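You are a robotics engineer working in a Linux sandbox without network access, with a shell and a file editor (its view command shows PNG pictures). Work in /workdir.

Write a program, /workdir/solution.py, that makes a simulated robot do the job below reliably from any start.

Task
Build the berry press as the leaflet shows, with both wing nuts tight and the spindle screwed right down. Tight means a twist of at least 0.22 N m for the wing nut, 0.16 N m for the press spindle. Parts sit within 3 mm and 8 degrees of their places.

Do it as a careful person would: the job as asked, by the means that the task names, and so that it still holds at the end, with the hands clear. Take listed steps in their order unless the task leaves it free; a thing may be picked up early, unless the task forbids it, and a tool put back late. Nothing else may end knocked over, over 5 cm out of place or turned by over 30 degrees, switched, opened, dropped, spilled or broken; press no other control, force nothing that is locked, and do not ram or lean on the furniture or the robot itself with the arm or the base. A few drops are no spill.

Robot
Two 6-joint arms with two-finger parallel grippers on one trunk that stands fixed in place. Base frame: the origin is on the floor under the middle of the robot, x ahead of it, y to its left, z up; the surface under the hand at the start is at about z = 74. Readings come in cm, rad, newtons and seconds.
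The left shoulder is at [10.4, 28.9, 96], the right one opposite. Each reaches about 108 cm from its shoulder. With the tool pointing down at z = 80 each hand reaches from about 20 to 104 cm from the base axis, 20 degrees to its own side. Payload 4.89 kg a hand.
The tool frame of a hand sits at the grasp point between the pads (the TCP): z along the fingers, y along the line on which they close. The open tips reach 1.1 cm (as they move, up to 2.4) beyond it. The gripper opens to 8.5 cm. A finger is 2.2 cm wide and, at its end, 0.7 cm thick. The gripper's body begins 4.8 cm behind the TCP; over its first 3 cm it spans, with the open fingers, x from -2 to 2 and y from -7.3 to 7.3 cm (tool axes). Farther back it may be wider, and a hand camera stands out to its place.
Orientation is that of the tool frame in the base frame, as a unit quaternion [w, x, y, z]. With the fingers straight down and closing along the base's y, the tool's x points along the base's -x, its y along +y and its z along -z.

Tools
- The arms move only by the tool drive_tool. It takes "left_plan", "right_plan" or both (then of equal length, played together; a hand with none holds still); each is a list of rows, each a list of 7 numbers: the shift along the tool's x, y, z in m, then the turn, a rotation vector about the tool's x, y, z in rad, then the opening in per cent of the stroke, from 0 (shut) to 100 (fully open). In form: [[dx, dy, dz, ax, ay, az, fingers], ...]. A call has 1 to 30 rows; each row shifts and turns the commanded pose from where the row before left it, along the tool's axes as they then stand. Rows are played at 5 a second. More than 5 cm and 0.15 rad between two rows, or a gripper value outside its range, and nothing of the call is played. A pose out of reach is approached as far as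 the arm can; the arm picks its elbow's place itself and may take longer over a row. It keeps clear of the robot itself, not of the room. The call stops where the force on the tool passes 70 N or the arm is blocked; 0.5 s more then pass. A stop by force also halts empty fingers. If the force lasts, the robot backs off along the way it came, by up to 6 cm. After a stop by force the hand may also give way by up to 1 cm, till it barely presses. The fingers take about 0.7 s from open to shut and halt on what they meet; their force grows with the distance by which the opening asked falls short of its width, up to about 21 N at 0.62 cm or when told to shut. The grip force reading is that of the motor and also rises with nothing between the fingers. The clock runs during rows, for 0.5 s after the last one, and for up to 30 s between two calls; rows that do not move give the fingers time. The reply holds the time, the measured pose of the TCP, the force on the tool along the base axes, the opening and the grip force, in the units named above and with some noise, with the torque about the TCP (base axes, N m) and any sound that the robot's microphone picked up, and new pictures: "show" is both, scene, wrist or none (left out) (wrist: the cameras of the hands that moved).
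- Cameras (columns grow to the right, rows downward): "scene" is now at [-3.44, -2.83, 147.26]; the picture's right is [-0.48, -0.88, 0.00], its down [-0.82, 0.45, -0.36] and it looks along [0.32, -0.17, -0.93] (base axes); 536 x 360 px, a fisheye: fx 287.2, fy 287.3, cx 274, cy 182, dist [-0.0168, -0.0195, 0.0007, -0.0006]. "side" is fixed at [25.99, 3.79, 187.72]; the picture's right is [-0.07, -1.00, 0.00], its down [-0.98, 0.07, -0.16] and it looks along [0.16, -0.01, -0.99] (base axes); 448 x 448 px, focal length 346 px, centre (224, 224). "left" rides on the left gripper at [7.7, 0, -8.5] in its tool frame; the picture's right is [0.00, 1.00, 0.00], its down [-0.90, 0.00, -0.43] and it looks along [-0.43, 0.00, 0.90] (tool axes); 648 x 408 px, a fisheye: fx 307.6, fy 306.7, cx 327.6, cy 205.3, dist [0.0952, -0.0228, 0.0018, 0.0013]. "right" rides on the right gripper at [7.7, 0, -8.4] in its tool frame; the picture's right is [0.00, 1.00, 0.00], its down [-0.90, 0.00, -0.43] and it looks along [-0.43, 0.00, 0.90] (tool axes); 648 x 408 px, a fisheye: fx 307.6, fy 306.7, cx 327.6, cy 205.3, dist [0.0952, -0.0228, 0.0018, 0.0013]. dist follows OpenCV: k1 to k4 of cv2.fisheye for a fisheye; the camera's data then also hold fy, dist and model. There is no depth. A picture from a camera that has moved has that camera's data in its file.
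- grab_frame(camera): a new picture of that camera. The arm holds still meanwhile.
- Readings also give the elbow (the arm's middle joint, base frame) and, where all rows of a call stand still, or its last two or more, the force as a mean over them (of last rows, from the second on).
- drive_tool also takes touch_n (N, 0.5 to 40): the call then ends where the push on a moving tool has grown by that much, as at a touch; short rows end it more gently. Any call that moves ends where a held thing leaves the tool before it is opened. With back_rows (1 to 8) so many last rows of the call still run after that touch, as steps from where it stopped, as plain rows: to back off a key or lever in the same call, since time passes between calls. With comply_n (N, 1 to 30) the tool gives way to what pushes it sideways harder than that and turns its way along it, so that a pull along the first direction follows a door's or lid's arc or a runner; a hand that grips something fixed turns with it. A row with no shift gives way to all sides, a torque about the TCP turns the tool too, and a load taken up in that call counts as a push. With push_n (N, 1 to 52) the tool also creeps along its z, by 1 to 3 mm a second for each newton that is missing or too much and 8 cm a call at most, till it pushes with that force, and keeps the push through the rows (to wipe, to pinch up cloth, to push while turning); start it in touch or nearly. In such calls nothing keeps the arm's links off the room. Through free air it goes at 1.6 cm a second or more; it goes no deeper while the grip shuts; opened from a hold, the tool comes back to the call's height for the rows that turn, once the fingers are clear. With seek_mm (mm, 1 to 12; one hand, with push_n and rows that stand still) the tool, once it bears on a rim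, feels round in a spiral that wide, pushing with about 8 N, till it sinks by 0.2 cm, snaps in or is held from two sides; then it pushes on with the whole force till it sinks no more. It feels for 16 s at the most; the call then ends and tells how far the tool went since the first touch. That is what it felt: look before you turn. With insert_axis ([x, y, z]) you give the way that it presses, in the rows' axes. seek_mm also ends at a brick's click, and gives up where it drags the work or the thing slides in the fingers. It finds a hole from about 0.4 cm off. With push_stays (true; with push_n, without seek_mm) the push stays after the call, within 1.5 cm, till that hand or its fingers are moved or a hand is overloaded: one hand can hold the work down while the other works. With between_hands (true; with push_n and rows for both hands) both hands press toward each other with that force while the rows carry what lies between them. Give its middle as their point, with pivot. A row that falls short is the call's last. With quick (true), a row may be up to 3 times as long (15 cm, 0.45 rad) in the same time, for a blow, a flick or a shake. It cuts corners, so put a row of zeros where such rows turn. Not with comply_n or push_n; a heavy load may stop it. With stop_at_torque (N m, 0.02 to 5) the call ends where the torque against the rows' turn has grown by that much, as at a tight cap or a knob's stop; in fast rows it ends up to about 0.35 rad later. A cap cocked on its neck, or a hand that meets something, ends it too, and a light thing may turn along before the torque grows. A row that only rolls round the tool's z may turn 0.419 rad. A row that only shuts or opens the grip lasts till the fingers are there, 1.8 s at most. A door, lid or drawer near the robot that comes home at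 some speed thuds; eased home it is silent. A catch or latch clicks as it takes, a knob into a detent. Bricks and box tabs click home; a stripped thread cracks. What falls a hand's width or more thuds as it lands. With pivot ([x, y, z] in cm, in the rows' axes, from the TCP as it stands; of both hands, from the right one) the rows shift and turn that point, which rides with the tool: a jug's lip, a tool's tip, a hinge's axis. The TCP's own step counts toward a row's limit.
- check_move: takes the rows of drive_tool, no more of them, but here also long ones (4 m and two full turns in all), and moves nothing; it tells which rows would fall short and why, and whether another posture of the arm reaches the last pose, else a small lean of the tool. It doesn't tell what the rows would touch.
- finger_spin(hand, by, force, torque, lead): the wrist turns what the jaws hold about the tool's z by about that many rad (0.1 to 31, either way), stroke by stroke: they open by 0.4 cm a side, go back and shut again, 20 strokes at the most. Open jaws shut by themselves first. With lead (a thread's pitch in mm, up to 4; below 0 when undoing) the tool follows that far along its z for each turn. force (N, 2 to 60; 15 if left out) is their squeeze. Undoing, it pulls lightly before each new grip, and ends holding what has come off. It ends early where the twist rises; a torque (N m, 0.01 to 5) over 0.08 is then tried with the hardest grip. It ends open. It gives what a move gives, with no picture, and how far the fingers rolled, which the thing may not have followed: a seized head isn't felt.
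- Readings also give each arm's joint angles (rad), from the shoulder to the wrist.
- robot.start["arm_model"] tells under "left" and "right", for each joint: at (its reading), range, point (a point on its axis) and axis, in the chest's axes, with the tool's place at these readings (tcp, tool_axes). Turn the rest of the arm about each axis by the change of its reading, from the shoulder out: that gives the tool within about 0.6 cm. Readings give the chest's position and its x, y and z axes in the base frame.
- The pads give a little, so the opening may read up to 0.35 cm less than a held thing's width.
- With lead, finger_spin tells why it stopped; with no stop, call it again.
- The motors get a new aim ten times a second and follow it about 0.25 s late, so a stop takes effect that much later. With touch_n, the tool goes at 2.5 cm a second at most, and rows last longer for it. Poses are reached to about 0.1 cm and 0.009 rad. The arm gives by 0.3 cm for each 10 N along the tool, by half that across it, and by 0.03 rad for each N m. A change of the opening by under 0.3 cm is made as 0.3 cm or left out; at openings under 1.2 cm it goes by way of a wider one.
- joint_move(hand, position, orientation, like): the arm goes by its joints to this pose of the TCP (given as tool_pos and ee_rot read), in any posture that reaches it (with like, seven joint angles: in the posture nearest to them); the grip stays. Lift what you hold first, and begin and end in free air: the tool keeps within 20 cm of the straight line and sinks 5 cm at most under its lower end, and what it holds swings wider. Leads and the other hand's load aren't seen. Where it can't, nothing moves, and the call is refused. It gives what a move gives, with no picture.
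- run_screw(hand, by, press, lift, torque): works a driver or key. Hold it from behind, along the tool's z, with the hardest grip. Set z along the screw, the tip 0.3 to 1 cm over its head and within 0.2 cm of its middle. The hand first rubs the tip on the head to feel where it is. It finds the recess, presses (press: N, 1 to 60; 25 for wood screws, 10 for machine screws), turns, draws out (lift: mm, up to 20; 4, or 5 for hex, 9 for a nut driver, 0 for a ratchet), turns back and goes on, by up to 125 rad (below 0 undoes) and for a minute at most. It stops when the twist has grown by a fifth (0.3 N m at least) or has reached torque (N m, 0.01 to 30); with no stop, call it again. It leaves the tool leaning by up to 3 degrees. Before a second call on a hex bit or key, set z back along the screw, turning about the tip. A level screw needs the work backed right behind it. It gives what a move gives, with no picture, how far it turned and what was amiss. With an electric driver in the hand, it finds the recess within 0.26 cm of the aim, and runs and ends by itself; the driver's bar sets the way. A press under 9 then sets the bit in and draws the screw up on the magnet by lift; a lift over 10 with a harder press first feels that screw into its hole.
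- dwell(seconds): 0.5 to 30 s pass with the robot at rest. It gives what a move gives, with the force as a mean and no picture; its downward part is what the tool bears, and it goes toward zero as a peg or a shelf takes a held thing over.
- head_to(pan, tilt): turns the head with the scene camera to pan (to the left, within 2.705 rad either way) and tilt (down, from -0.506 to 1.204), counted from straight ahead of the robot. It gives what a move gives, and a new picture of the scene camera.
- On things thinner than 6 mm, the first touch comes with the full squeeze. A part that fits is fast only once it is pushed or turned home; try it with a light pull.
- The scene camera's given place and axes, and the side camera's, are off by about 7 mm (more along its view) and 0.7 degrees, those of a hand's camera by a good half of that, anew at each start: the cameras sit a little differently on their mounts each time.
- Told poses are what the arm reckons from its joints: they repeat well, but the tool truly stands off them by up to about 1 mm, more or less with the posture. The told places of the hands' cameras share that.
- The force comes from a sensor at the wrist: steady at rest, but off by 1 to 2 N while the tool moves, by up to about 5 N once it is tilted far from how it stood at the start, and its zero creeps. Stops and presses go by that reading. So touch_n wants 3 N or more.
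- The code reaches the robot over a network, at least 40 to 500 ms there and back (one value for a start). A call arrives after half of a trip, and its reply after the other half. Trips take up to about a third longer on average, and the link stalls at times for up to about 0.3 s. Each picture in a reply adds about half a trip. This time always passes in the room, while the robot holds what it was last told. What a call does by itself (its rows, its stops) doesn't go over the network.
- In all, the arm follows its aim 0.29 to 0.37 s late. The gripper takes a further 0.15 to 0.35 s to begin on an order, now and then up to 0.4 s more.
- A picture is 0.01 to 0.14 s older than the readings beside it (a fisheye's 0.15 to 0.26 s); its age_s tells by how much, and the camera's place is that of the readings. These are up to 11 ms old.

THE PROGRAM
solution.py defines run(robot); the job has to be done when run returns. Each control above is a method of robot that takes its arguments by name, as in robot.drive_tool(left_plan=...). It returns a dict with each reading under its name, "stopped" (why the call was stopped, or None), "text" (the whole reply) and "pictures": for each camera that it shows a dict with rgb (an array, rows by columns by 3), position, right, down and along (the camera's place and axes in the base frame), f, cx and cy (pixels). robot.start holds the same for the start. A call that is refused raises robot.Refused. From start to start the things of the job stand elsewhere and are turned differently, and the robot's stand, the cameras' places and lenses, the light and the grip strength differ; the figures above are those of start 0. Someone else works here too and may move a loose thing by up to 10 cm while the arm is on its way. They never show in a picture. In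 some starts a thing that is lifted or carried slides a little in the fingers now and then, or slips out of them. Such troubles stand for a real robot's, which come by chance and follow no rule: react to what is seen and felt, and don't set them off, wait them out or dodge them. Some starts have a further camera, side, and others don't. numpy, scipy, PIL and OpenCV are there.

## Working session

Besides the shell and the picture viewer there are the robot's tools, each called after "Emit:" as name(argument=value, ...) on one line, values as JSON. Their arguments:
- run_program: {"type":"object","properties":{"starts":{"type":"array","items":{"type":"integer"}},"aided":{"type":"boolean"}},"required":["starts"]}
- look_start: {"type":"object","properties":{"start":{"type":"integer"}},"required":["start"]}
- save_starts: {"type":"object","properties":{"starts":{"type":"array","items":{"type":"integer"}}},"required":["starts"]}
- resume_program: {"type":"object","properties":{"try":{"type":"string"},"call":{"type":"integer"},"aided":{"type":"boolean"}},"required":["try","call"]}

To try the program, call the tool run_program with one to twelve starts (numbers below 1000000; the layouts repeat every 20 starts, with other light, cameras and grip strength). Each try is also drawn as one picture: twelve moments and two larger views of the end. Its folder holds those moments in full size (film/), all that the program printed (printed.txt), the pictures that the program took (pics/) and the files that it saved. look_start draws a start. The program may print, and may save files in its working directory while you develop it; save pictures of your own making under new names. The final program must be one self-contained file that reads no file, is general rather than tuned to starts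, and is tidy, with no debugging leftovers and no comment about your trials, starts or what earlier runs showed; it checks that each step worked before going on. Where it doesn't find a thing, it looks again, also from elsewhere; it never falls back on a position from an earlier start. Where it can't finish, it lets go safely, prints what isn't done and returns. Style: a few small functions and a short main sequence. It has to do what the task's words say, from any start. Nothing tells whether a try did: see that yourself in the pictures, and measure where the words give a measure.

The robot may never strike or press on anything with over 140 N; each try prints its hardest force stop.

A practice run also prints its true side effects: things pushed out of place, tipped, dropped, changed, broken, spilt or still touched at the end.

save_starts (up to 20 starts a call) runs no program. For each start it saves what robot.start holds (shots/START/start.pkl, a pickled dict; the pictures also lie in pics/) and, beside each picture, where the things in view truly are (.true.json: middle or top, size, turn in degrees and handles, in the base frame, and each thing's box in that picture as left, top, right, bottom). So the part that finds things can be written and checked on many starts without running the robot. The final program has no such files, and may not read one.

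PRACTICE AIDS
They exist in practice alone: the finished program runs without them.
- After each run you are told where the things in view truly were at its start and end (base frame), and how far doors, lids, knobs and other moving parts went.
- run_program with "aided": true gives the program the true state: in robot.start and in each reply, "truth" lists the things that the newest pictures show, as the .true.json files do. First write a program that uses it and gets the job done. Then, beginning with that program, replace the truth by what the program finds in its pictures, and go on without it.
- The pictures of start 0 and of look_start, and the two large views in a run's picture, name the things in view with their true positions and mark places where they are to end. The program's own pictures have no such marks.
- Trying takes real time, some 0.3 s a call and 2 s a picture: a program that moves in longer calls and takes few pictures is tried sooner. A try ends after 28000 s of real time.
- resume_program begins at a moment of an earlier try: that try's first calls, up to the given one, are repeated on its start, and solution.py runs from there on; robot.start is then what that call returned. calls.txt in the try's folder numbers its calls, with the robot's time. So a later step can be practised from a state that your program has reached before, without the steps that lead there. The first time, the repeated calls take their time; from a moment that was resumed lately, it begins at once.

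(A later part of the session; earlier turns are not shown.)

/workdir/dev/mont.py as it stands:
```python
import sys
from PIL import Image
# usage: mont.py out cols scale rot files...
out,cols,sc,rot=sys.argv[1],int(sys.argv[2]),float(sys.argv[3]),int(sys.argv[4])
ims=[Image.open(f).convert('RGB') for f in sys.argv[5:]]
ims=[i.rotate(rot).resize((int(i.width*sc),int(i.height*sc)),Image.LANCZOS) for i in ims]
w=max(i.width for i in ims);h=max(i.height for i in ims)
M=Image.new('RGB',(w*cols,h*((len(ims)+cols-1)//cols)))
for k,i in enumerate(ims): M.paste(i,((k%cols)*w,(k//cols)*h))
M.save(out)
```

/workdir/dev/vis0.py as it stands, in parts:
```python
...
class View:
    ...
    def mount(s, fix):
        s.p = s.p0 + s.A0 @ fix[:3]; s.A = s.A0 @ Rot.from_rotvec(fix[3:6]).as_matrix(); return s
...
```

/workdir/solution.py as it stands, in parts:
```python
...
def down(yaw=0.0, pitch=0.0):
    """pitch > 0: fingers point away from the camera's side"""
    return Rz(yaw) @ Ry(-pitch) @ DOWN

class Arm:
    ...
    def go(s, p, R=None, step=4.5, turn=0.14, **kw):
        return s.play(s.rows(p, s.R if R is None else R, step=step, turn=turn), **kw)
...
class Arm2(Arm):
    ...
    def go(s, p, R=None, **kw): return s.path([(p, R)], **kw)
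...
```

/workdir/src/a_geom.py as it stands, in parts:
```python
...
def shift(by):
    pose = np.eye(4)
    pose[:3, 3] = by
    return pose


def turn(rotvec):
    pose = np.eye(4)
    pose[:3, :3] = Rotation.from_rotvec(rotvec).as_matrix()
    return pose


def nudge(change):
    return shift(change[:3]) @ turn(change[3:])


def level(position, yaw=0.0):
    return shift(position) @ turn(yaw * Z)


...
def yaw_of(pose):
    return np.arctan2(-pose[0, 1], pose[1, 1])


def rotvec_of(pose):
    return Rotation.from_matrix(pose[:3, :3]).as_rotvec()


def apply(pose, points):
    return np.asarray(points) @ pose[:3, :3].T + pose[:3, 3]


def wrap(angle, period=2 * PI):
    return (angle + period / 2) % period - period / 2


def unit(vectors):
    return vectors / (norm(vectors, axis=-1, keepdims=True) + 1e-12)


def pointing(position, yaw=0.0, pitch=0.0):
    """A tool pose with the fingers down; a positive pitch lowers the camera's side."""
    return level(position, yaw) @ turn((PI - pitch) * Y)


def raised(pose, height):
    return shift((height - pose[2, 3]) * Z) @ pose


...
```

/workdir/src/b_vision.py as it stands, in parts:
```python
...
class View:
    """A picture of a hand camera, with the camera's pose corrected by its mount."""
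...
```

View /workdir/dev/a.png

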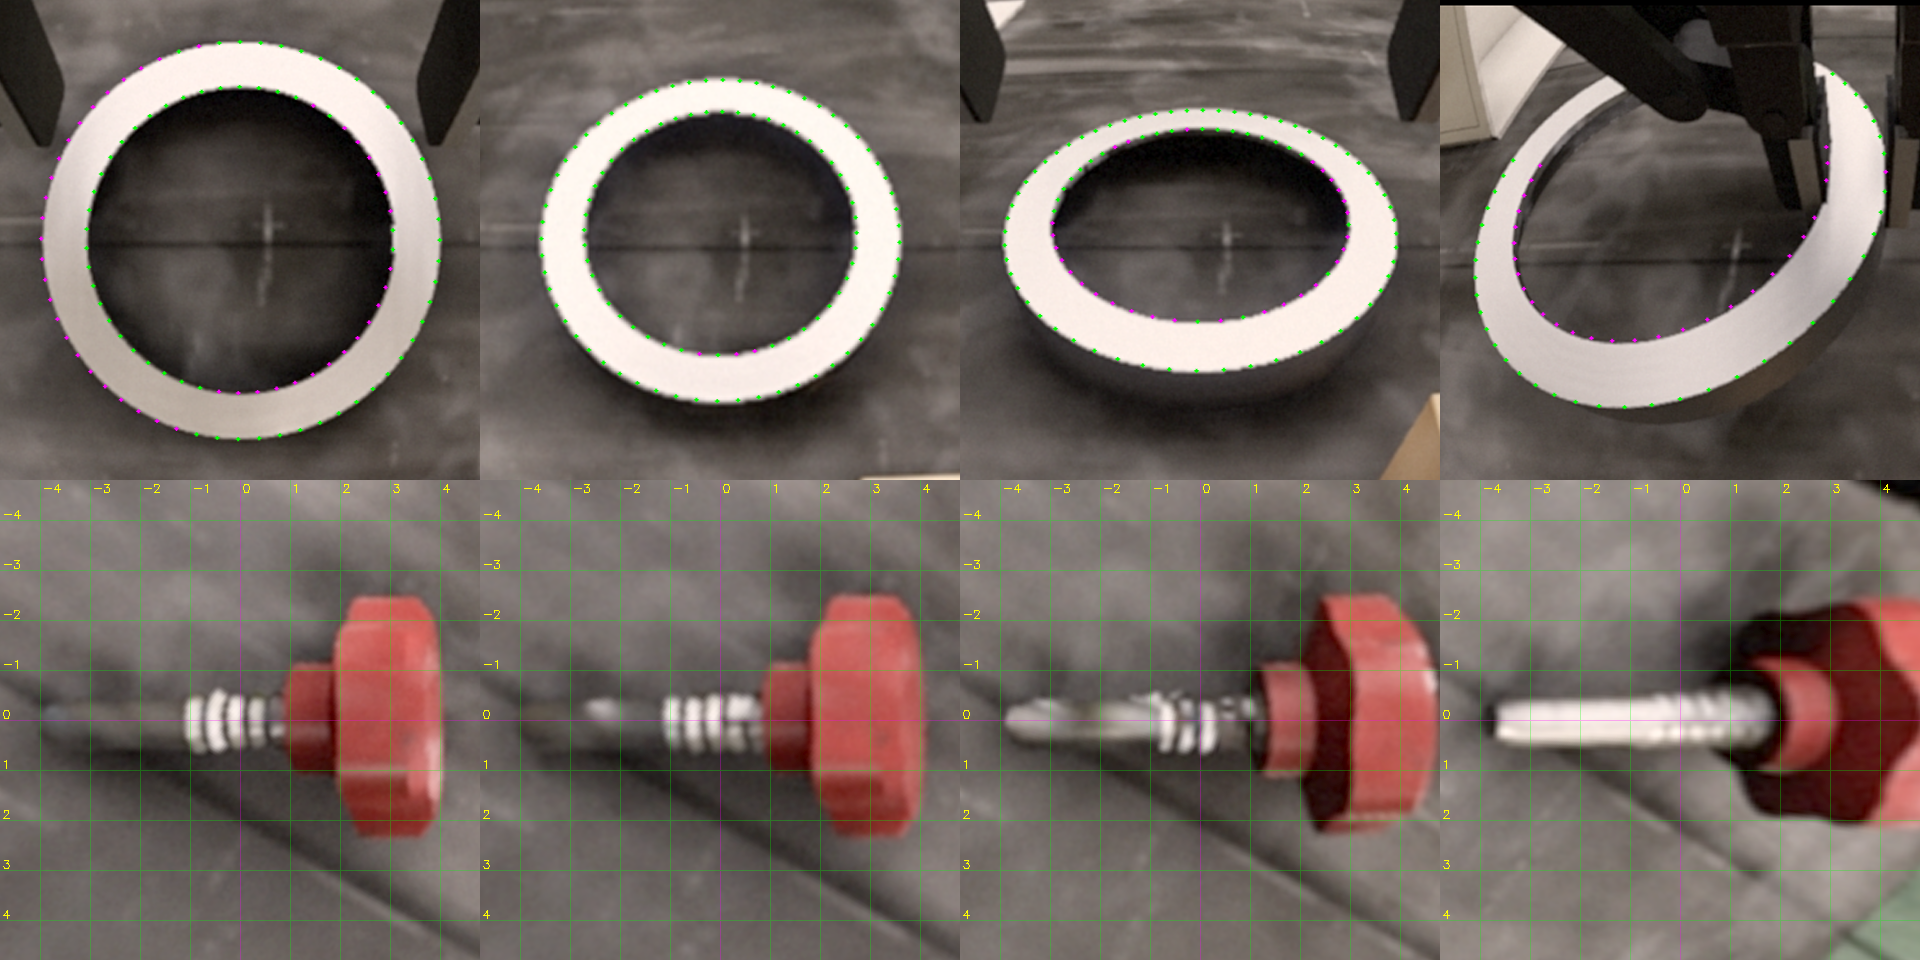

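```bash
cd /workdir; cat > src/c_shapes.py <<'E'
# ---------------------------------------------------------------- the parts' edges
# An edge point is a row: its place, the edge's direction, and the way to its brighter side (or zeros).
# A shape gives a part's edge points in the part's own frame, as seen from the eye.

def line(start, end, count, bright=(0, 0, 0)):
    start, end = np.array(start, float), np.array(end, float)
    points = start + np.linspace(0, 1, count + 2)[1:-1, None] * (end - start)
    return np.hstack([points, np.tile(np.r_[unit(end - start), bright], (count, 1))])


def circle(centre, radius, count, inside=0):
    """inside is 1 where the inside is the brighter side, -1 where it is the darker."""
    angle = np.arange(count) * 2 * PI / count
    out = np.column_stack([np.cos(angle), np.sin(angle), 0 * angle])
    return np.hstack([centre + radius * out, np.cross(Z, out), -inside * out])


def rectangle(centre, half_x, half_y, counts, inside=0):
    x, y = half_x * X, half_y * Y
    return np.vstack([line(centre + s * a - b, centre + s * a + b, count, -inside * s * a)
                      for a, b, count in ((y, x, counts[0]), (x, y, counts[1])) for s in (1, -1)])


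def flanks(eye, foot, radius, height, count):
    """The two outlines of an upright cylinder."""
    toward = (eye - foot) * [1, 1, 0]
    cos = min(radius / (norm(toward) + 1e-9), 1.0)
    feet = [foot + radius * (cos * unit(toward) + s * np.sqrt(1 - cos ** 2) * np.cross(Z, unit(toward)))
            for s in (1, -1)]
    return np.vstack([line(point, point + height * Z, count) for point in feet])


def placed(pose, edges):
    return np.hstack([apply(pose, edges[:, :3]), edges[:, 3:6] @ pose[:3, :3].T, edges[:, 6:] @ pose[:3, :3].T])


# The pan's origin is the middle of its platform, with the posts on its x axis.
PLATFORM, POST, SHOULDER, STUD_TOP = 3.4, 10.4, 8.8, 11.8
SLOTS = [turn(k * PI / 4 * Z) @ level(5.21 * X, PI / 2) for k in range(8)]
RACK_PLACES = [shift([x, y, 7.3]) for y in (2.6, -2.6) for x in (-7.5, -2.5, 2.5, 7.5)]


def slot_edges(eye):
    return np.vstack([placed(slot, rectangle(0 * Z, 1.85, 0.45, (8, 2), -1)) for slot in SLOTS])


def frame_edges(eye):
    """The pan's rim and posts."""
    edges = [circle(-0.69 * Z, 8.5, 50, 1), circle(-0.69 * Z, 8.1, 50, -1)]
    for foot in (POST * X, -POST * X):
        edges += [flanks(eye, foot, 0.8, SHOULDER, 10), circle(foot + SHOULDER * Z, 0.8, 14),
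                  flanks(eye, foot + SHOULDER * Z, 0.4, 3, 6)]
    return np.vstack(edges)


def pan_edges(eye):
    return np.vstack([slot_edges(eye)[::2], frame_edges(eye)])


def rack_edges(eye):
    return rectangle(2.35 * Z, 10.4, 4.4, (30, 16), 1)


def stave_edges(eye):
    """A stave seen edge on. Its origin is where it is gripped, 1.3 below the middle of its top."""
    near = np.sign(eye[0])
    across = [line([x * near, -0.36, z], [x * near, 0.36, z], 8) for x, z in ((1.8, -6.63), (1.8, 1.23), (-1.76, 1.27))]
    return np.vstack(across + [line([1.75 * near, y, -6.7], [1.75 * near, y, 1.3], 14) for y in (0.4, -0.4)])


def plate_edges(eye):
    return np.vstack([circle(1.35 * Z, 4.37, 70, 1), circle(1.45 * Z, 1.83, 24, -1), circle(5.55 * Z, 1.05, 16)])


def hoop_edges(eye):
    return np.vstack([circle(1.8 * Z, 6.36, 70, 1), circle(1.8 * Z, 4.91, 60, -1)])


def beam_edges(eye):
    return np.vstack([rectangle(1.75 * Z, 11.98, 1.48, (30, 4), 1), circle(2.17 * Z, 0.78, 14, -1),
                      circle(2.17 * Z, 1.34, 18)] + [circle([x, 0, 1.75], 0.49, 14, -1) for x in (POST, -POST)])


def nut_edges(eye):
    return np.vstack([circle(1.26 * Z, 0.43, 14, -1), circle(1.26 * Z, 0.85, 20)]
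                     + [rectangle(np.array([x, 0, 2.13]), 0.42, 0.19, (3, 1)) for x in (1.6, -1.6)])


def block_edges(eye):
    return np.vstack([circle(5.6 * Z, 0.71, 16, -1), rectangle(5.6 * Z, 2.8, 2.8, (10, 10), 1)])


E
cat > src/d_hand.py <<'E'
# ---------------------------------------------------------------- the arms

TRAVEL = 101.0


class Hand:
    """One arm: its readings, the pose it was last told (aim) and its camera's mount."""

    def __init__(self, robot, side):
        self.robot, self.side = robot, side
        self.axis = np.array(robot.start["arm_model"][side]["point"][0][:2])
        self.mount, self.grip = np.eye(4), 100.0
        self.read(robot.start)
        self.aim = self.pose

    def read(self, reply):
        w, x, y, z = reply[self.side + "_ee_rot"]
        self.pose = shift(reply[self.side + "_tool_pos"]) @ turn(Rotation.from_quat([x, y, z, w]).as_rotvec())
        self.opening = reply[self.side + "_gripper_width"]
        self.force = np.array(reply.get(self.side + "_mean force", reply[self.side + "_ft_force"]))
        self.moment = np.array(reply[self.side + "_moment"])
        self.reply = reply

    def bearing(self, pose):
        """The tool's yaw at which the wrist is in the middle of its range there."""
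        return np.arctan2(pose[1, 3] - self.axis[1], pose[0, 3] - self.axis[0])

    def roll(self, pose):
        return wrap(yaw_of(pose) - self.bearing(pose))

    def rows(self, poses, step=4.5):
        """Rows from the aim through the poses, turning the way that the wrist can go."""
        rows, last = [], self.aim
        for start, end in zip([self.aim, *poses], poses):
            swing = self.bearing(end) + self.roll(end) - self.bearing(start) - self.roll(start)
            lean = rotvec_of(inv(turn(swing * Z) @ start) @ end)
            count = int(max(norm(at(end) - at(start)) / step, (abs(swing) + norm(lean)) / 0.145)) + 1
            for part in np.arange(1, count + 1) / count:
                pose = turn(part * swing * Z) @ start @ turn(part * lean)
                pose[:3, 3] = at(start) + part * (at(end) - at(start))
                change, last = inv(last) @ pose, pose
                rows.append([*at(change) / 100, *rotvec_of(change), self.grip])
        return np.array(rows).tolist()

    def play(self, rows, **options):
        """Plays rows, and tells whether they ran to their end."""
        for first in range(0, len(rows), 30):
            self.read(self.robot.drive_tool(**{self.side + "_plan": rows[first:first + 30]}, **options))
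            if self.reply["stopped"]:
                self.aim = self.pose
                return False
        return True

    def move(self, *poses, step=4.5, **options):
        """Goes through the poses, and tells whether it got to the last one."""
        ran = self.play(self.rows(poses, step), **options)
        there = ran and norm(at(self.pose) - at(poses[-1])) < 0.5
        self.aim = poses[-1] if there else self.pose
        miss = inv(self.aim) @ self.pose
        self.aim = self.aim @ nudge(0.3 * np.r_[at(miss), rotvec_of(miss)])
        return there

    def travel(self, pose, height=TRAVEL):
        """Goes up, across above everything on the table, and down."""
        return self.move(raised(self.aim, max(height, self.aim[2, 3])), raised(pose, max(height, pose[2, 3])), pose)

    def jaws(self, opening):
        self.grip = float(np.clip(100 * opening / 8.5, 0, 100))
        self.play([[0.0] * 6 + [self.grip]])

    def look(self):
        picture = self.robot.grab_frame(camera=self.side)["pictures"][self.side]
        return View(picture, self.pose, self.opening, self.mount)


E
cat > dev/x0.py <<'E'
np.set_printoptions(precision=2, suppress=True, linewidth=200)
def six(T): return np.r_[at(T), np.degrees(rotvec_of(T))].round(2)
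def hands(robot):
    if 'arm_model' not in robot.start: robot.start['arm_model'] = {'left': {'point': [[6, 42, 0]]}, 'right': {'point': [[6, -42, 0]]}}
    L, R = Hand(robot, 'left'), Hand(robot, 'right')
    L.mount = nudge(np.array([0.0333, 0.047, 0.7564, -0.002147, 0.001297, 0.005174]))
    R.mount = nudge(np.array([-0.2937, -0.0989, 0.6695, -0.004138, 0.007962, -0.005179]))
    L.pan = level([46.698, -0.814, 77.39], np.radians(-84.355)); R.pan = level([46.706, -0.822, 77.43], np.radians(-83.91))
    for h in (L, R): h.grip = 0.0 if robot.start[h.side + '_grip_force'] > 10 else min(100, h.opening / 8.5 * 100)
    return L, R
def truth(h, *names):
    r = h.robot.grab_frame(camera=h.side)
    for t in r['truth']:
        if t['name'] in names: print('   T', t['name'], t['centre'], t['yaw'], t['tilt'], t['foot_top_z'])
def easy(h, pose, grasp):
    return min((pose, pose @ turn(PI * Z)), key=lambda p: abs(h.roll(p @ grasp)))
def pick(h, pose, grasp, opening):
    h.grip = opening / 8.5 * 100
    h.travel(shift(3 * Z) @ pose @ grasp); h.move(pose @ grasp, step=1); h.jaws(0)
    held = inv(h.pose) @ pose; print('width', h.opening)
    h.move(shift(3 * Z) @ h.aim, step=1)
    return held
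def put(h, shape, held, goal, entry, hover, slack):
    for i in range(4):
        if i: h.move(shift(hover * Z) @ goal @ inv(held), step=2)
        else: h.travel(shift(hover * Z) @ goal @ inv(held))
        T, q = fit([h.look()], shape, h.pose @ held, slack); print('  slid', six(inv(h.pose @ held) @ T), round(q, 2))
        if q > .5: held = inv(h.pose) @ T
        h.move(shift((entry + .4) * Z) @ goal @ inv(held), step=2)
        h.move(shift(-.3 * Z) @ goal @ inv(held), step=.3, touch_n=4)
        e = inv(goal) @ h.pose @ held; print('  at', six(e), h.force)
        if e[2, 3] < .25: return True
E
cat > dev/x1.py <<'E'
def run(robot):
    L, R = hands(robot)
    R.move(pointing([45, -40, 102]))
    for p, yaw, pit in [([23.5, -34.4, 76.5], 0, 0), ([23.5, -34.4, 76.5], 1.5, 0), ([23.5, -34.4, 76.5], -1.2, 0), ([25.1, -43.7, 76.5], 0, 0), ([25.1, -43.7, 76.5], 2.8, 0), ([25.1, -43.7, 101], 0, 0), ([20, -40, 76.5], 0, 0), ([29, -47, 77.5], -1, -.6), ([29, -47, 77.5], 2.14, .6), ([29, -47, 77.5], -1, 0), ([29, -47, 77.5], 0, .6), ([18, 0, 76.5], 0, 0)]:
        g = pointing(p, yaw, pit); r = robot.check_move(right_plan=R.rows([raised(g, 101), g], 50))
        print(p, yaw, pit, {k: v for k, v in r.items()})
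    rack = level([49.93, 31.65, 74], np.radians(-75.04))
    for place, k in zip(RACK_PLACES, (0, 4, 1, 2, 3, 5, 6, 7)):
        grasp = pointing([0, 0, 0], 0, .5 if k % 4 == 0 else 0) @ shift(-1.2 * Z)
        held = pick(L, easy(L, rack @ place, grasp), grasp, 2.6)
        put(L, stave_edges, held, easy(L, L.pan @ SLOTS[k] @ shift(4.7 * Z), grasp), 2, 9, [.3, .05, .3, .005, .1, .005])
        L.jaws(1.8); L.move(shift(4 * Z) @ L.aim)
    truth(L, 'oak stave')
    grasp = pointing(5.8 * Z); pl = level([28, 23, 74]); L.grip = 47
    for z in (20, 14, 8, 4):
        L.travel(shift(z * Z) @ pl @ grasp, 0); r = robot.grab_frame(camera='left'); c = [t['centre'] for t in r['truth'] if t['name'] == 'pressing plate']; print(z, c)
    pl = level([*c[0][:2], 74]); L.travel(shift(6 * Z) @ pl @ grasp, 0); pl, q = fit([L.look()], plate_edges, pl, [.5, .5, 0, 0, 0, 0]); print(six(pl), q)
    held = pick(L, pl, grasp, 4)
    put(L, plate_edges, held, level(at(L.pan)), 6, 8, [.2, .05, .3, .01, .1, 0]); L.jaws(3.4); L.move(shift(12 * Z) @ L.aim); truth(L, 'pressing plate')
    L.travel(pointing([45, 40, 102]))
    grasp = pointing([0, -5.6, 2.9]); hp = level([54.25, -29.38, 74])
    held = pick(R, hp, grasp, 3.5)
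    put(R, hoop_edges, held, easy(R, R.pan @ shift(4.6 * Z), grasp), 1.5, 4, [.2, .05, .3, .03, .05, 0]); truth(R, 'steel hoop'); R.jaws(2.8); R.move(shift(10 * Z) @ R.aim, step=2); truth(R, 'steel hoop', 'oak stave')
    grasp = pointing([-2.5, 0, 2.6]); bm = level([23.68, -.93, 74], np.radians(111.44))
    held = pick(R, easy(R, bm, grasp), grasp, 5)
    put(R, beam_edges, held, easy(R, R.pan @ shift(SHOULDER * Z), grasp), 3, 4.5, [.3, .05, .3, .005, .05, .01]); truth(R, 'press beam'); R.jaws(4.5); R.move(shift(10 * Z) @ R.aim, step=2); truth(R, 'press beam')
E
cat src/*.py dev/x0.py dev/x1.py > solution.py
```

```text
(no output)
```

Emit:
run_program(starts=[0], aided=true)

```text
start 0: the program ran to its end; ended at 248 s after 144 calls; force stops 0; side effects: none; picture: runs/007_start0/film.png
truly, at the start (base frame, cm): press pan middle [45.4, -1.0, 81.6], turned -84.0 degrees; pressing plate middle [28.0, 23.0, 76.8], turned -179.0 degrees; oak stave middle [45.5, 38.2, 78.6], turned -75.0 degrees; oak stave middle [46.8, 33.4, 78.6], turned -75.0 degrees; oak stave middle [48.1, 28.6, 78.6], turned -75.0 degrees; oak stave middle [49.4, 23.7, 78.6], turned -75.0 degrees; oak stave middle [50.5, 39.6, 78.6], turned -75.0 degrees; oak stave middle [51.8, 34.7, 78.6], turned -75.0 degrees; oak stave middle [53.1, 29.9, 78.6], turned -75.0 degrees; oak stave middle [54.4, 25.1, 78.6], turned -75.0 degrees; steel hoop middle [54.2, -29.4, 74.9], turned -101.0 degrees; press beam middle [23.7, -1.0, 75.1], turned 112.0 degrees; wing nut middle [25.6, -22.4, 75.1], turned -66.0 degrees; wing nut middle [33.9, -30.0, 75.1], turned -133.0 degrees; press spindle middle [27.4, -44.9, 75.6], turned -175.0 degrees; press leaflet middle [73.0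, 6.0, 87.3], turned -94.0 degrees
truly, at the end (base frame, cm): press pan middle [45.4, -1.0, 81.6], turned -84.0 degrees; pressing plate middle [46.7, -0.9, 80.2], turned -179.0 degrees; oak stave middle [50.0, 3.2, 79.4], turned -39.0 degrees; oak stave middle [42.6, 2.5, 79.4], turned -129.0 degrees; oak stave middle [41.5, -1.3, 79.4], turned -84.0 degrees; oak stave middle [43.4, -4.9, 79.4], turned -39.0 degrees; oak stave middle [47.2, -6.0, 79.4], turned 6.0 degrees; oak stave middle [46.2, 4.4, 79.4], turned 6.0 degrees; oak stave middle [50.8, -4.1, 79.4], turned -130.0 degrees; oak stave middle [51.9, -0.3, 79.4], turned -85.0 degrees; steel hoop middle [46.7, -0.8, 82.8], turned -5.0 degrees; press beam middle [46.7, -0.8, 87.3], turned 96.0 degrees; wing nut middle [25.6, -22.4, 75.1], turned -66.0 degrees; wing nut middle [33.9, -30.0, 75.1], turned -133.0 degrees; press spindle middle [27.4, -44.9, 75.6], turned -175.0 degrees; stave rack middle [49.9, 31.6, 75.2], turned -75.0 degrees
0.1 0.1 1.5]
width 0.8
  slid [-0.11  0.08  0.01 -0.1  -0.78 -0.12] 0.98
  at [-0.05  0.    0.03 -0.06  0.19 -0.18] [-0.6 -0.2  0. ]
width 0.8
  slid [-0.12 -0.05  0.09  0.1  -0.85  0.03] 0.98
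  at [-0.03  0.07  0.48  0.07 -0.12  0.14] [-0.4 -0.1  0.6]
  slid [ 0.05 -0.02 -0.42 -0.13  0.13  0.01] 1.0
  at [-0.02 -0.03  0.05  0.01  0.09 -0.34] [ 0.3 -0.4  0.8]
width 0.8
  slid [ 0.18 -0.11 -0.17  0.03  1.16  0.11] 0.87
  at [ 0.07  0.06 -0.12  0.01  0.14 -0.15] [-0.2 -0.5  0.6]
width 0.8
  slid [-0.14 -0.09  0.08  0.11 -0.78  0.09] 0.98
  at [-0.04 -0.04  0.11  0.29 -0.13  0.23] [ 0.2 -0.2  0.6]
width 0.8
  slid [-0.05  0.01 -0.01 -0.13 -0.54 -0.01] 0.98
  at [ 0.01  0.   -0.01 -0.11  0.11 -0.06] [ 0.3 -0.7  0.9]
width 0.8
  slid [ 0.14  0.04 -0.11 -0.1   1.37 -0.03] 0.9
  at [ 0.    0.04 -0.04 -0.25 -0.14 -0.24] [-0.1  0.3  0.6]
   T oak stave [50.0, 3.2, 79.4] -39.0 0 [75.4, 83.4]
   T oak stave [42.6, 2.5, 79.4] -129.0 0 [75.4, 83.4]
   T oak stave [41.5, -1.3, 79.4] -84.0 0 [75.4, 83.4]
   T oak stave [43.4, -4.9, 79.4] -39.0 0 [75.4, 83.4]
   T oak stave [47.2, -6.0, 79.4] 6.0 0 [75.4, 83.4]
   T oak stave [46.2, 4.4, 79.4] 6.0 0 [75.4, 83.4]
   T oak stave [50.8, -4.1, 79.4] -130.0 0 [75.4, 83.4]
   T oak stave [51.8, -0.3, 79.4] -84.0 0 [75.4, 83.4]
20 [[28.0, 23.0, 76.8]]
14 [[28.0, 23.0, 76.8]]
8 [[28.0, 23.0, 76.8]]
4 [[29.6, 16.0, 76.8]]
[29.59 15.77 74.    0.    0.    0.  ] 0.8818181818181818
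width 2.2
  slid [-0.08 -0.01 -0.01  0.2   1.87 -0.  ] 0.69
  at [-0.03 -0.08  0.02 -0.02  0.26 -0.11] [-0.5 -0.2 -1.3]
   T pressing plate [46.7, -0.9, 80.2] -179.0 0 [77.4, 83.0]
width 1.44
  slid [-0.02 -0.08  0.1   0.06 -0.21 -0.  ] 0.9
  at [ 0.01 -0.03 -0.03  0.05 -0.11  0.07] [-0.6  0.  -2. ]
   T steel hoop [46.7, -0.7, 82.8] -5.0 0 [81.9, 83.7]
   T oak stave [50.0, 3.2, 79.4] -39.0 0 [75.4, 83.4]
   T oak stave [42.6, 2.5, 79.4] -129.0 0 [75.4, 83.4]
   T oak stave [41.5, -1.3, 79.4] -84.0 0 [75.4, 83.4]
   T oak stave [43.4, -4.9, 79.4] -39.0 0 [75.4, 83.4]
   T oak stave [47.2, -6.0, 79.4] 6.0 0 [75.4, 83.4]
   T oak stave [46.2, 4.4, 79.4] 6.0 0 [75.4, 83.4]
   T oak stave [50.8, -4.1, 79.4] -130.0 0 [75.4, 83.4]
   T oak stave [51.9, -0.3, 79.4] -85.0 1 [75.4, 83.4]
   T steel hoop [46.7, -0.8, 82.8] -5.0 0 [81.9, 83.7]
width 3.0
  slid [-0.11  0.01  0.07 -0.05 -0.16  0.47] 0.64
  at [-0.08  0.01  0.04 -0.08 -0.15  0.06] [0.  0.4 0.8]
   T press beam [46.7, -0.8, 87.3] 96.0 0 [86.2, 88.4]
   T press beam [46.7, -0.8, 87.3] 96.0 0 [86.2, 88.4]
```

```bash
cd /workdir; D=$(ls -d runs/* | tail -1); cat $D/printed.txt | cut -c1-420 | head -60;  F=($(ls $D/pics/*.png | grep -v 000_)); n=${#F[@]}; python3 dev/mont.py dev/a.png 3 0.9 180 ${F[@]:$((n-9)):9}
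```

```text
[23.5, -34.4, 76.5] 0 0 {'stopped': None, 'text': "right hand would fall short: row 2 (row 2: the arm would meet the robot's body; short by 17.6 cm and 0.0 rad; another posture of the arm reaches the last pose)", 'right hand would fall short': "row 2 (row 2: the arm would meet the robot's body; short by 17.6 cm and 0.0 rad; another posture of the arm reaches the last pose)", 'truth': [{'name': 'press pan', 'centre': 
[23.5, -34.4, 76.5] 1.5 0 {'stopped': None, 'text': "right hand would fall short: row 12 (row 12: the arm would meet the robot's body; short by 23.1 cm and 0.0 rad; another posture of the arm reaches the last pose)", 'right hand would fall short': "row 12 (row 12: the arm would meet the robot's body; short by 23.1 cm and 0.0 rad; another posture of the arm reaches the last pose)", 'truth': [{'name': 'press pan', 'cen
[23.5, -34.4, 76.5] -1.2 0 {'stopped': None, 'text': "right hand would fall short: row 10 (row 10: the arm would meet the robot's body; short by 18.1 cm and 0.0 rad; another posture of the arm reaches the last pose)", 'right hand would fall short': "row 10 (row 10: the arm would meet the robot's body; short by 18.1 cm and 0.0 rad; another posture of the arm reaches the last pose)", 'truth': [{'name': 'press pan', 'ce
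[25.1, -43.7, 76.5] 0 0 {'stopped': None, 'text': "right hand would fall short: row 1, 2 (row 1: the arm would meet the robot's body; short by 2.3 cm and 0.0 rad; another posture of the arm reaches the last pose)", 'right hand would fall short': "row 1, 2 (row 1: the arm would meet the robot's body; short by 2.3 cm and 0.0 rad; another posture of the arm reaches the last pose)", 'truth': [{'name': 'press pan', 'centr
[25.1, -43.7, 76.5] 2.8 0 {'stopped': None, 'text': 'right hand would fall short: row 18, 19, 20, 21 (row 18: joint 6 at its end (1 is at the shoulder); short by 1.2 cm and 0.14 rad; another posture of the arm reaches the last pose)', 'right hand would fall short': 'row 18, 19, 20, 21 (row 18: joint 6 at its end (1 is at the shoulder); short by 1.2 cm and 0.14 rad; another posture of the arm reaches the last pose)', 
[25.1, -43.7, 101] 0 0 {'stopped': None, 'text': "right hand would fall short: row 1, 2 (row 1: the arm would meet the robot's body; short by 2.3 cm and 0.0 rad; no clear posture reaches the last pose from here; it does with the tool turned by [-0.262, 0.0, 0.0] rad about the base axes)", 'right hand would fall short': "row 1, 2 (row 1: the arm would meet the robot's body; short by 2.3 cm and 0.0 rad; no clear postur
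[20, -40, 76.5] 0 0 {'stopped': None, 'text': "right hand would fall short: row 1, 2 (row 1: the arm would meet the robot's body; short by 5.9 cm and 0.0 rad; no clear posture reaches the last pose from here)", 'right hand would fall short': "row 1, 2 (row 1: the arm would meet the robot's body; short by 5.9 cm and 0.0 rad; no clear posture reaches the last pose from here)", 'truth': [{'name': 'press pan', 'centre': 
[29, -47, 77.5] -1 -0.6 {'stopped': None, 'text': 'every row is in reach', 'every row is in reach': '', 'truth': [{'name': 'press pan', 'centre': [45.4, -1.0, 81.6], 'size': [23.6, 19.5, 15.2], 'yaw': -84.0, 'tilt': 0, 'foot_top_z': [74.0, 89.2]}, {'name': 'pressing plate', 'centre': [28.0, 23.0, 76.8], 'size': [8.8, 8.8, 5.6], 'yaw': -179.0, 'tilt': 0, 'foot_top_z': [74.0, 79.6]}, {'name': 'oak stave', 'centre': [45
[29, -47, 77.5] 2.14 0.6 {'stopped': None, 'text': 'every row is in reach', 'every row is in reach': '', 'truth': [{'name': 'press pan', 'centre': [45.4, -1.0, 81.6], 'size': [23.6, 19.5, 15.2], 'yaw': -84.0, 'tilt': 0, 'foot_top_z': [74.0, 89.2]}, {'name': 'pressing plate', 'centre': [28.0, 23.0, 76.8], 'size': [8.8, 8.8, 5.6], 'yaw': -179.0, 'tilt': 0, 'foot_top_z': [74.0, 79.6]}, {'name': 'oak stave', 'centre': [4
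[29, -47, 77.5] -1 0 {'stopped': None, 'text': "right hand would fall short: row 8 (row 8: the arm would meet the robot's body; short by 6.5 cm and 0.0 rad; another posture of the arm reaches the last pose)", 'right hand would fall short': "row 8 (row 8: the arm would meet the robot's body; short by 6.5 cm and 0.0 rad; another posture of the arm reaches the last pose)", 'truth': [{'name': 'press pan', 'centre': [45.4
[29, -47, 77.5] 0 0.6 {'stopped': None, 'text': "right hand would fall short: row 4, 5, 6 (row 4: the arm would meet the robot's body; short by 3.5 cm and 0.122 rad; no clear posture reaches the last pose from here; it does with the tool turned by [0.0, 0.524, 0.0] rad about the base axes)", 'right hand would fall short': "row 4, 5, 6 (row 4: the arm would meet the robot's body; short by 3.5 cm and 0.122 rad; no clea
[18, 0, 76.5] 0 0 {'stopped': None, 'text': 'every row is in reach', 'every row is in reach': '', 'truth': [{'name': 'press pan', 'centre': [45.4, -1.0, 81.6], 'size': [23.6, 19.5, 15.2], 'yaw': -84.0, 'tilt': 0, 'foot_top_z': [74.0, 89.2]}, {'name': 'pressing plate', 'centre': [28.0, 23.0, 76.8], 'size': [8.8, 8.8, 5.6], 'yaw': -179.0, 'tilt': 0, 'foot_top_z': [74.0, 79.6]}, {'name': 'oak stave', 'centre': [45.5, 38
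width 0.8
  slid [ 0.06  0.01 -0.17  0.08  0.81 -0.01] 0.94
  at [ 0.03 -0.01  0.1   0.3   0.13  0.16] [-0.2  0.1  1.3]
width 0.8
  slid [ 0.07  0.05 -0.38  0.27 -0.27 -0.03] 0.96
  at [0.01 0.05 0.04 0.01 0.05 0.15] [0.1 0.1 1.5]
width 0.8
  slid [-0.11  0.08  0.01 -0.1  -0.78 -0.12] 0.98
  at [-0.05  0.    0.03 -0.06  0.19 -0.18] [-0.6 -0.2  0. ]
width 0.8
  slid [-0.12 -0.05  0.09  0.1  -0.85  0.03] 0.98
  at [-0.03  0.07  0.48  0.07 -0.12  0.14] [-0.4 -0.1  0.6]
  slid [ 0.05 -0.02 -0.42 -0.13  0.13  0.01] 1.0
  at [-0.02 -0.03  0.05  0.01  0.09 -0.34] [ 0.3 -0.4  0.8]
width 0.8
  slid [ 0.18 -0.11 -0.17  0.03  1.16  0.11] 0.87
  at [ 0.07  0.06 -0.12  0.01  0.14 -0.15] [-0.2 -0.5  0.6]
width 0.8
  slid [-0.14 -0.09  0.08  0.11 -0.78  0.09] 0.98
  at [-0.04 -0.04  0.11  0.29 -0.13  0.23] [ 0.2 -0.2  0.6]
width 0.8
  slid [-0.05  0.01 -0.01 -0.13 -0.54 -0.01] 0.98
  at [ 0.01  0.   -0.01 -0.11  0.11 -0.06] [ 0.3 -0.7  0.9]
width 0.8
  slid [ 0.14  0.04 -0.11 -0.1   1.37 -0.03] 0.9
  at [ 0.    0.04 -0.04 -0.25 -0.14 -0.24] [-0.1  0.3  0.6]
   T oak stave [50.0, 3.2, 79.4] -39.0 0 [75.4, 83.4]
   T oak stave [42.6, 2.5, 79.4] -129.0 0 [75.4, 83.4]
   T oak stave [41.5, -1.3, 79.4] -84.0 0 [75.4, 83.4]
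   T oak stave [43.4, -4.9, 79.4] -39.0 0 [75.4, 83.4]
   T oak stave [47.2, -6.0, 79.4] 6.0 0 [75.4, 83.4]
   T oak stave [46.2, 4.4, 79.4] 6.0 0 [75.4, 83.4]
   T oak stave [50.8, -4.1, 79.4] -130.0 0 [75.4, 83.4]
   T oak stave [51.8, -0.3, 79.4] -84.0 0 [75.4, 83.4]
20 [[28.0, 23.0, 76.8]]
14 [[28.0, 23.0, 76.8]]
8 [[28.0, 23.0, 76.8]]
4 [[29.6, 16.0, 76.8]]
[29.59 15.77 74.    0.    0.    0.  ] 0.8818181818181818
width 2.2
  slid [-0.08 -0.01 -0.01  0.2   1.87 -0.  ] 0.69
  at [-0.03 -0.08  0.02 -0.02  0.26 -0.11] [-0.5 -0.2 -1.3]
   T pressing plate [46.7, -0.9, 80.2] -179.0 0 [77.4, 83.0]
width 1.44
  slid [-0.02 -0.08  0.1   0.06 -0.21 -0.  ] 0.9
  at [ 0.01 -0.03 -0.03  0.05 -0.11  0.07] [-0.6  0.  -2. ]
   T steel hoop [46.7, -0.7, 82.8] -5.0 0 [81.9, 83.7]
   T oak stave [50.0, 3.2, 79.4] -39.0 0 [75.4, 83.4]
```

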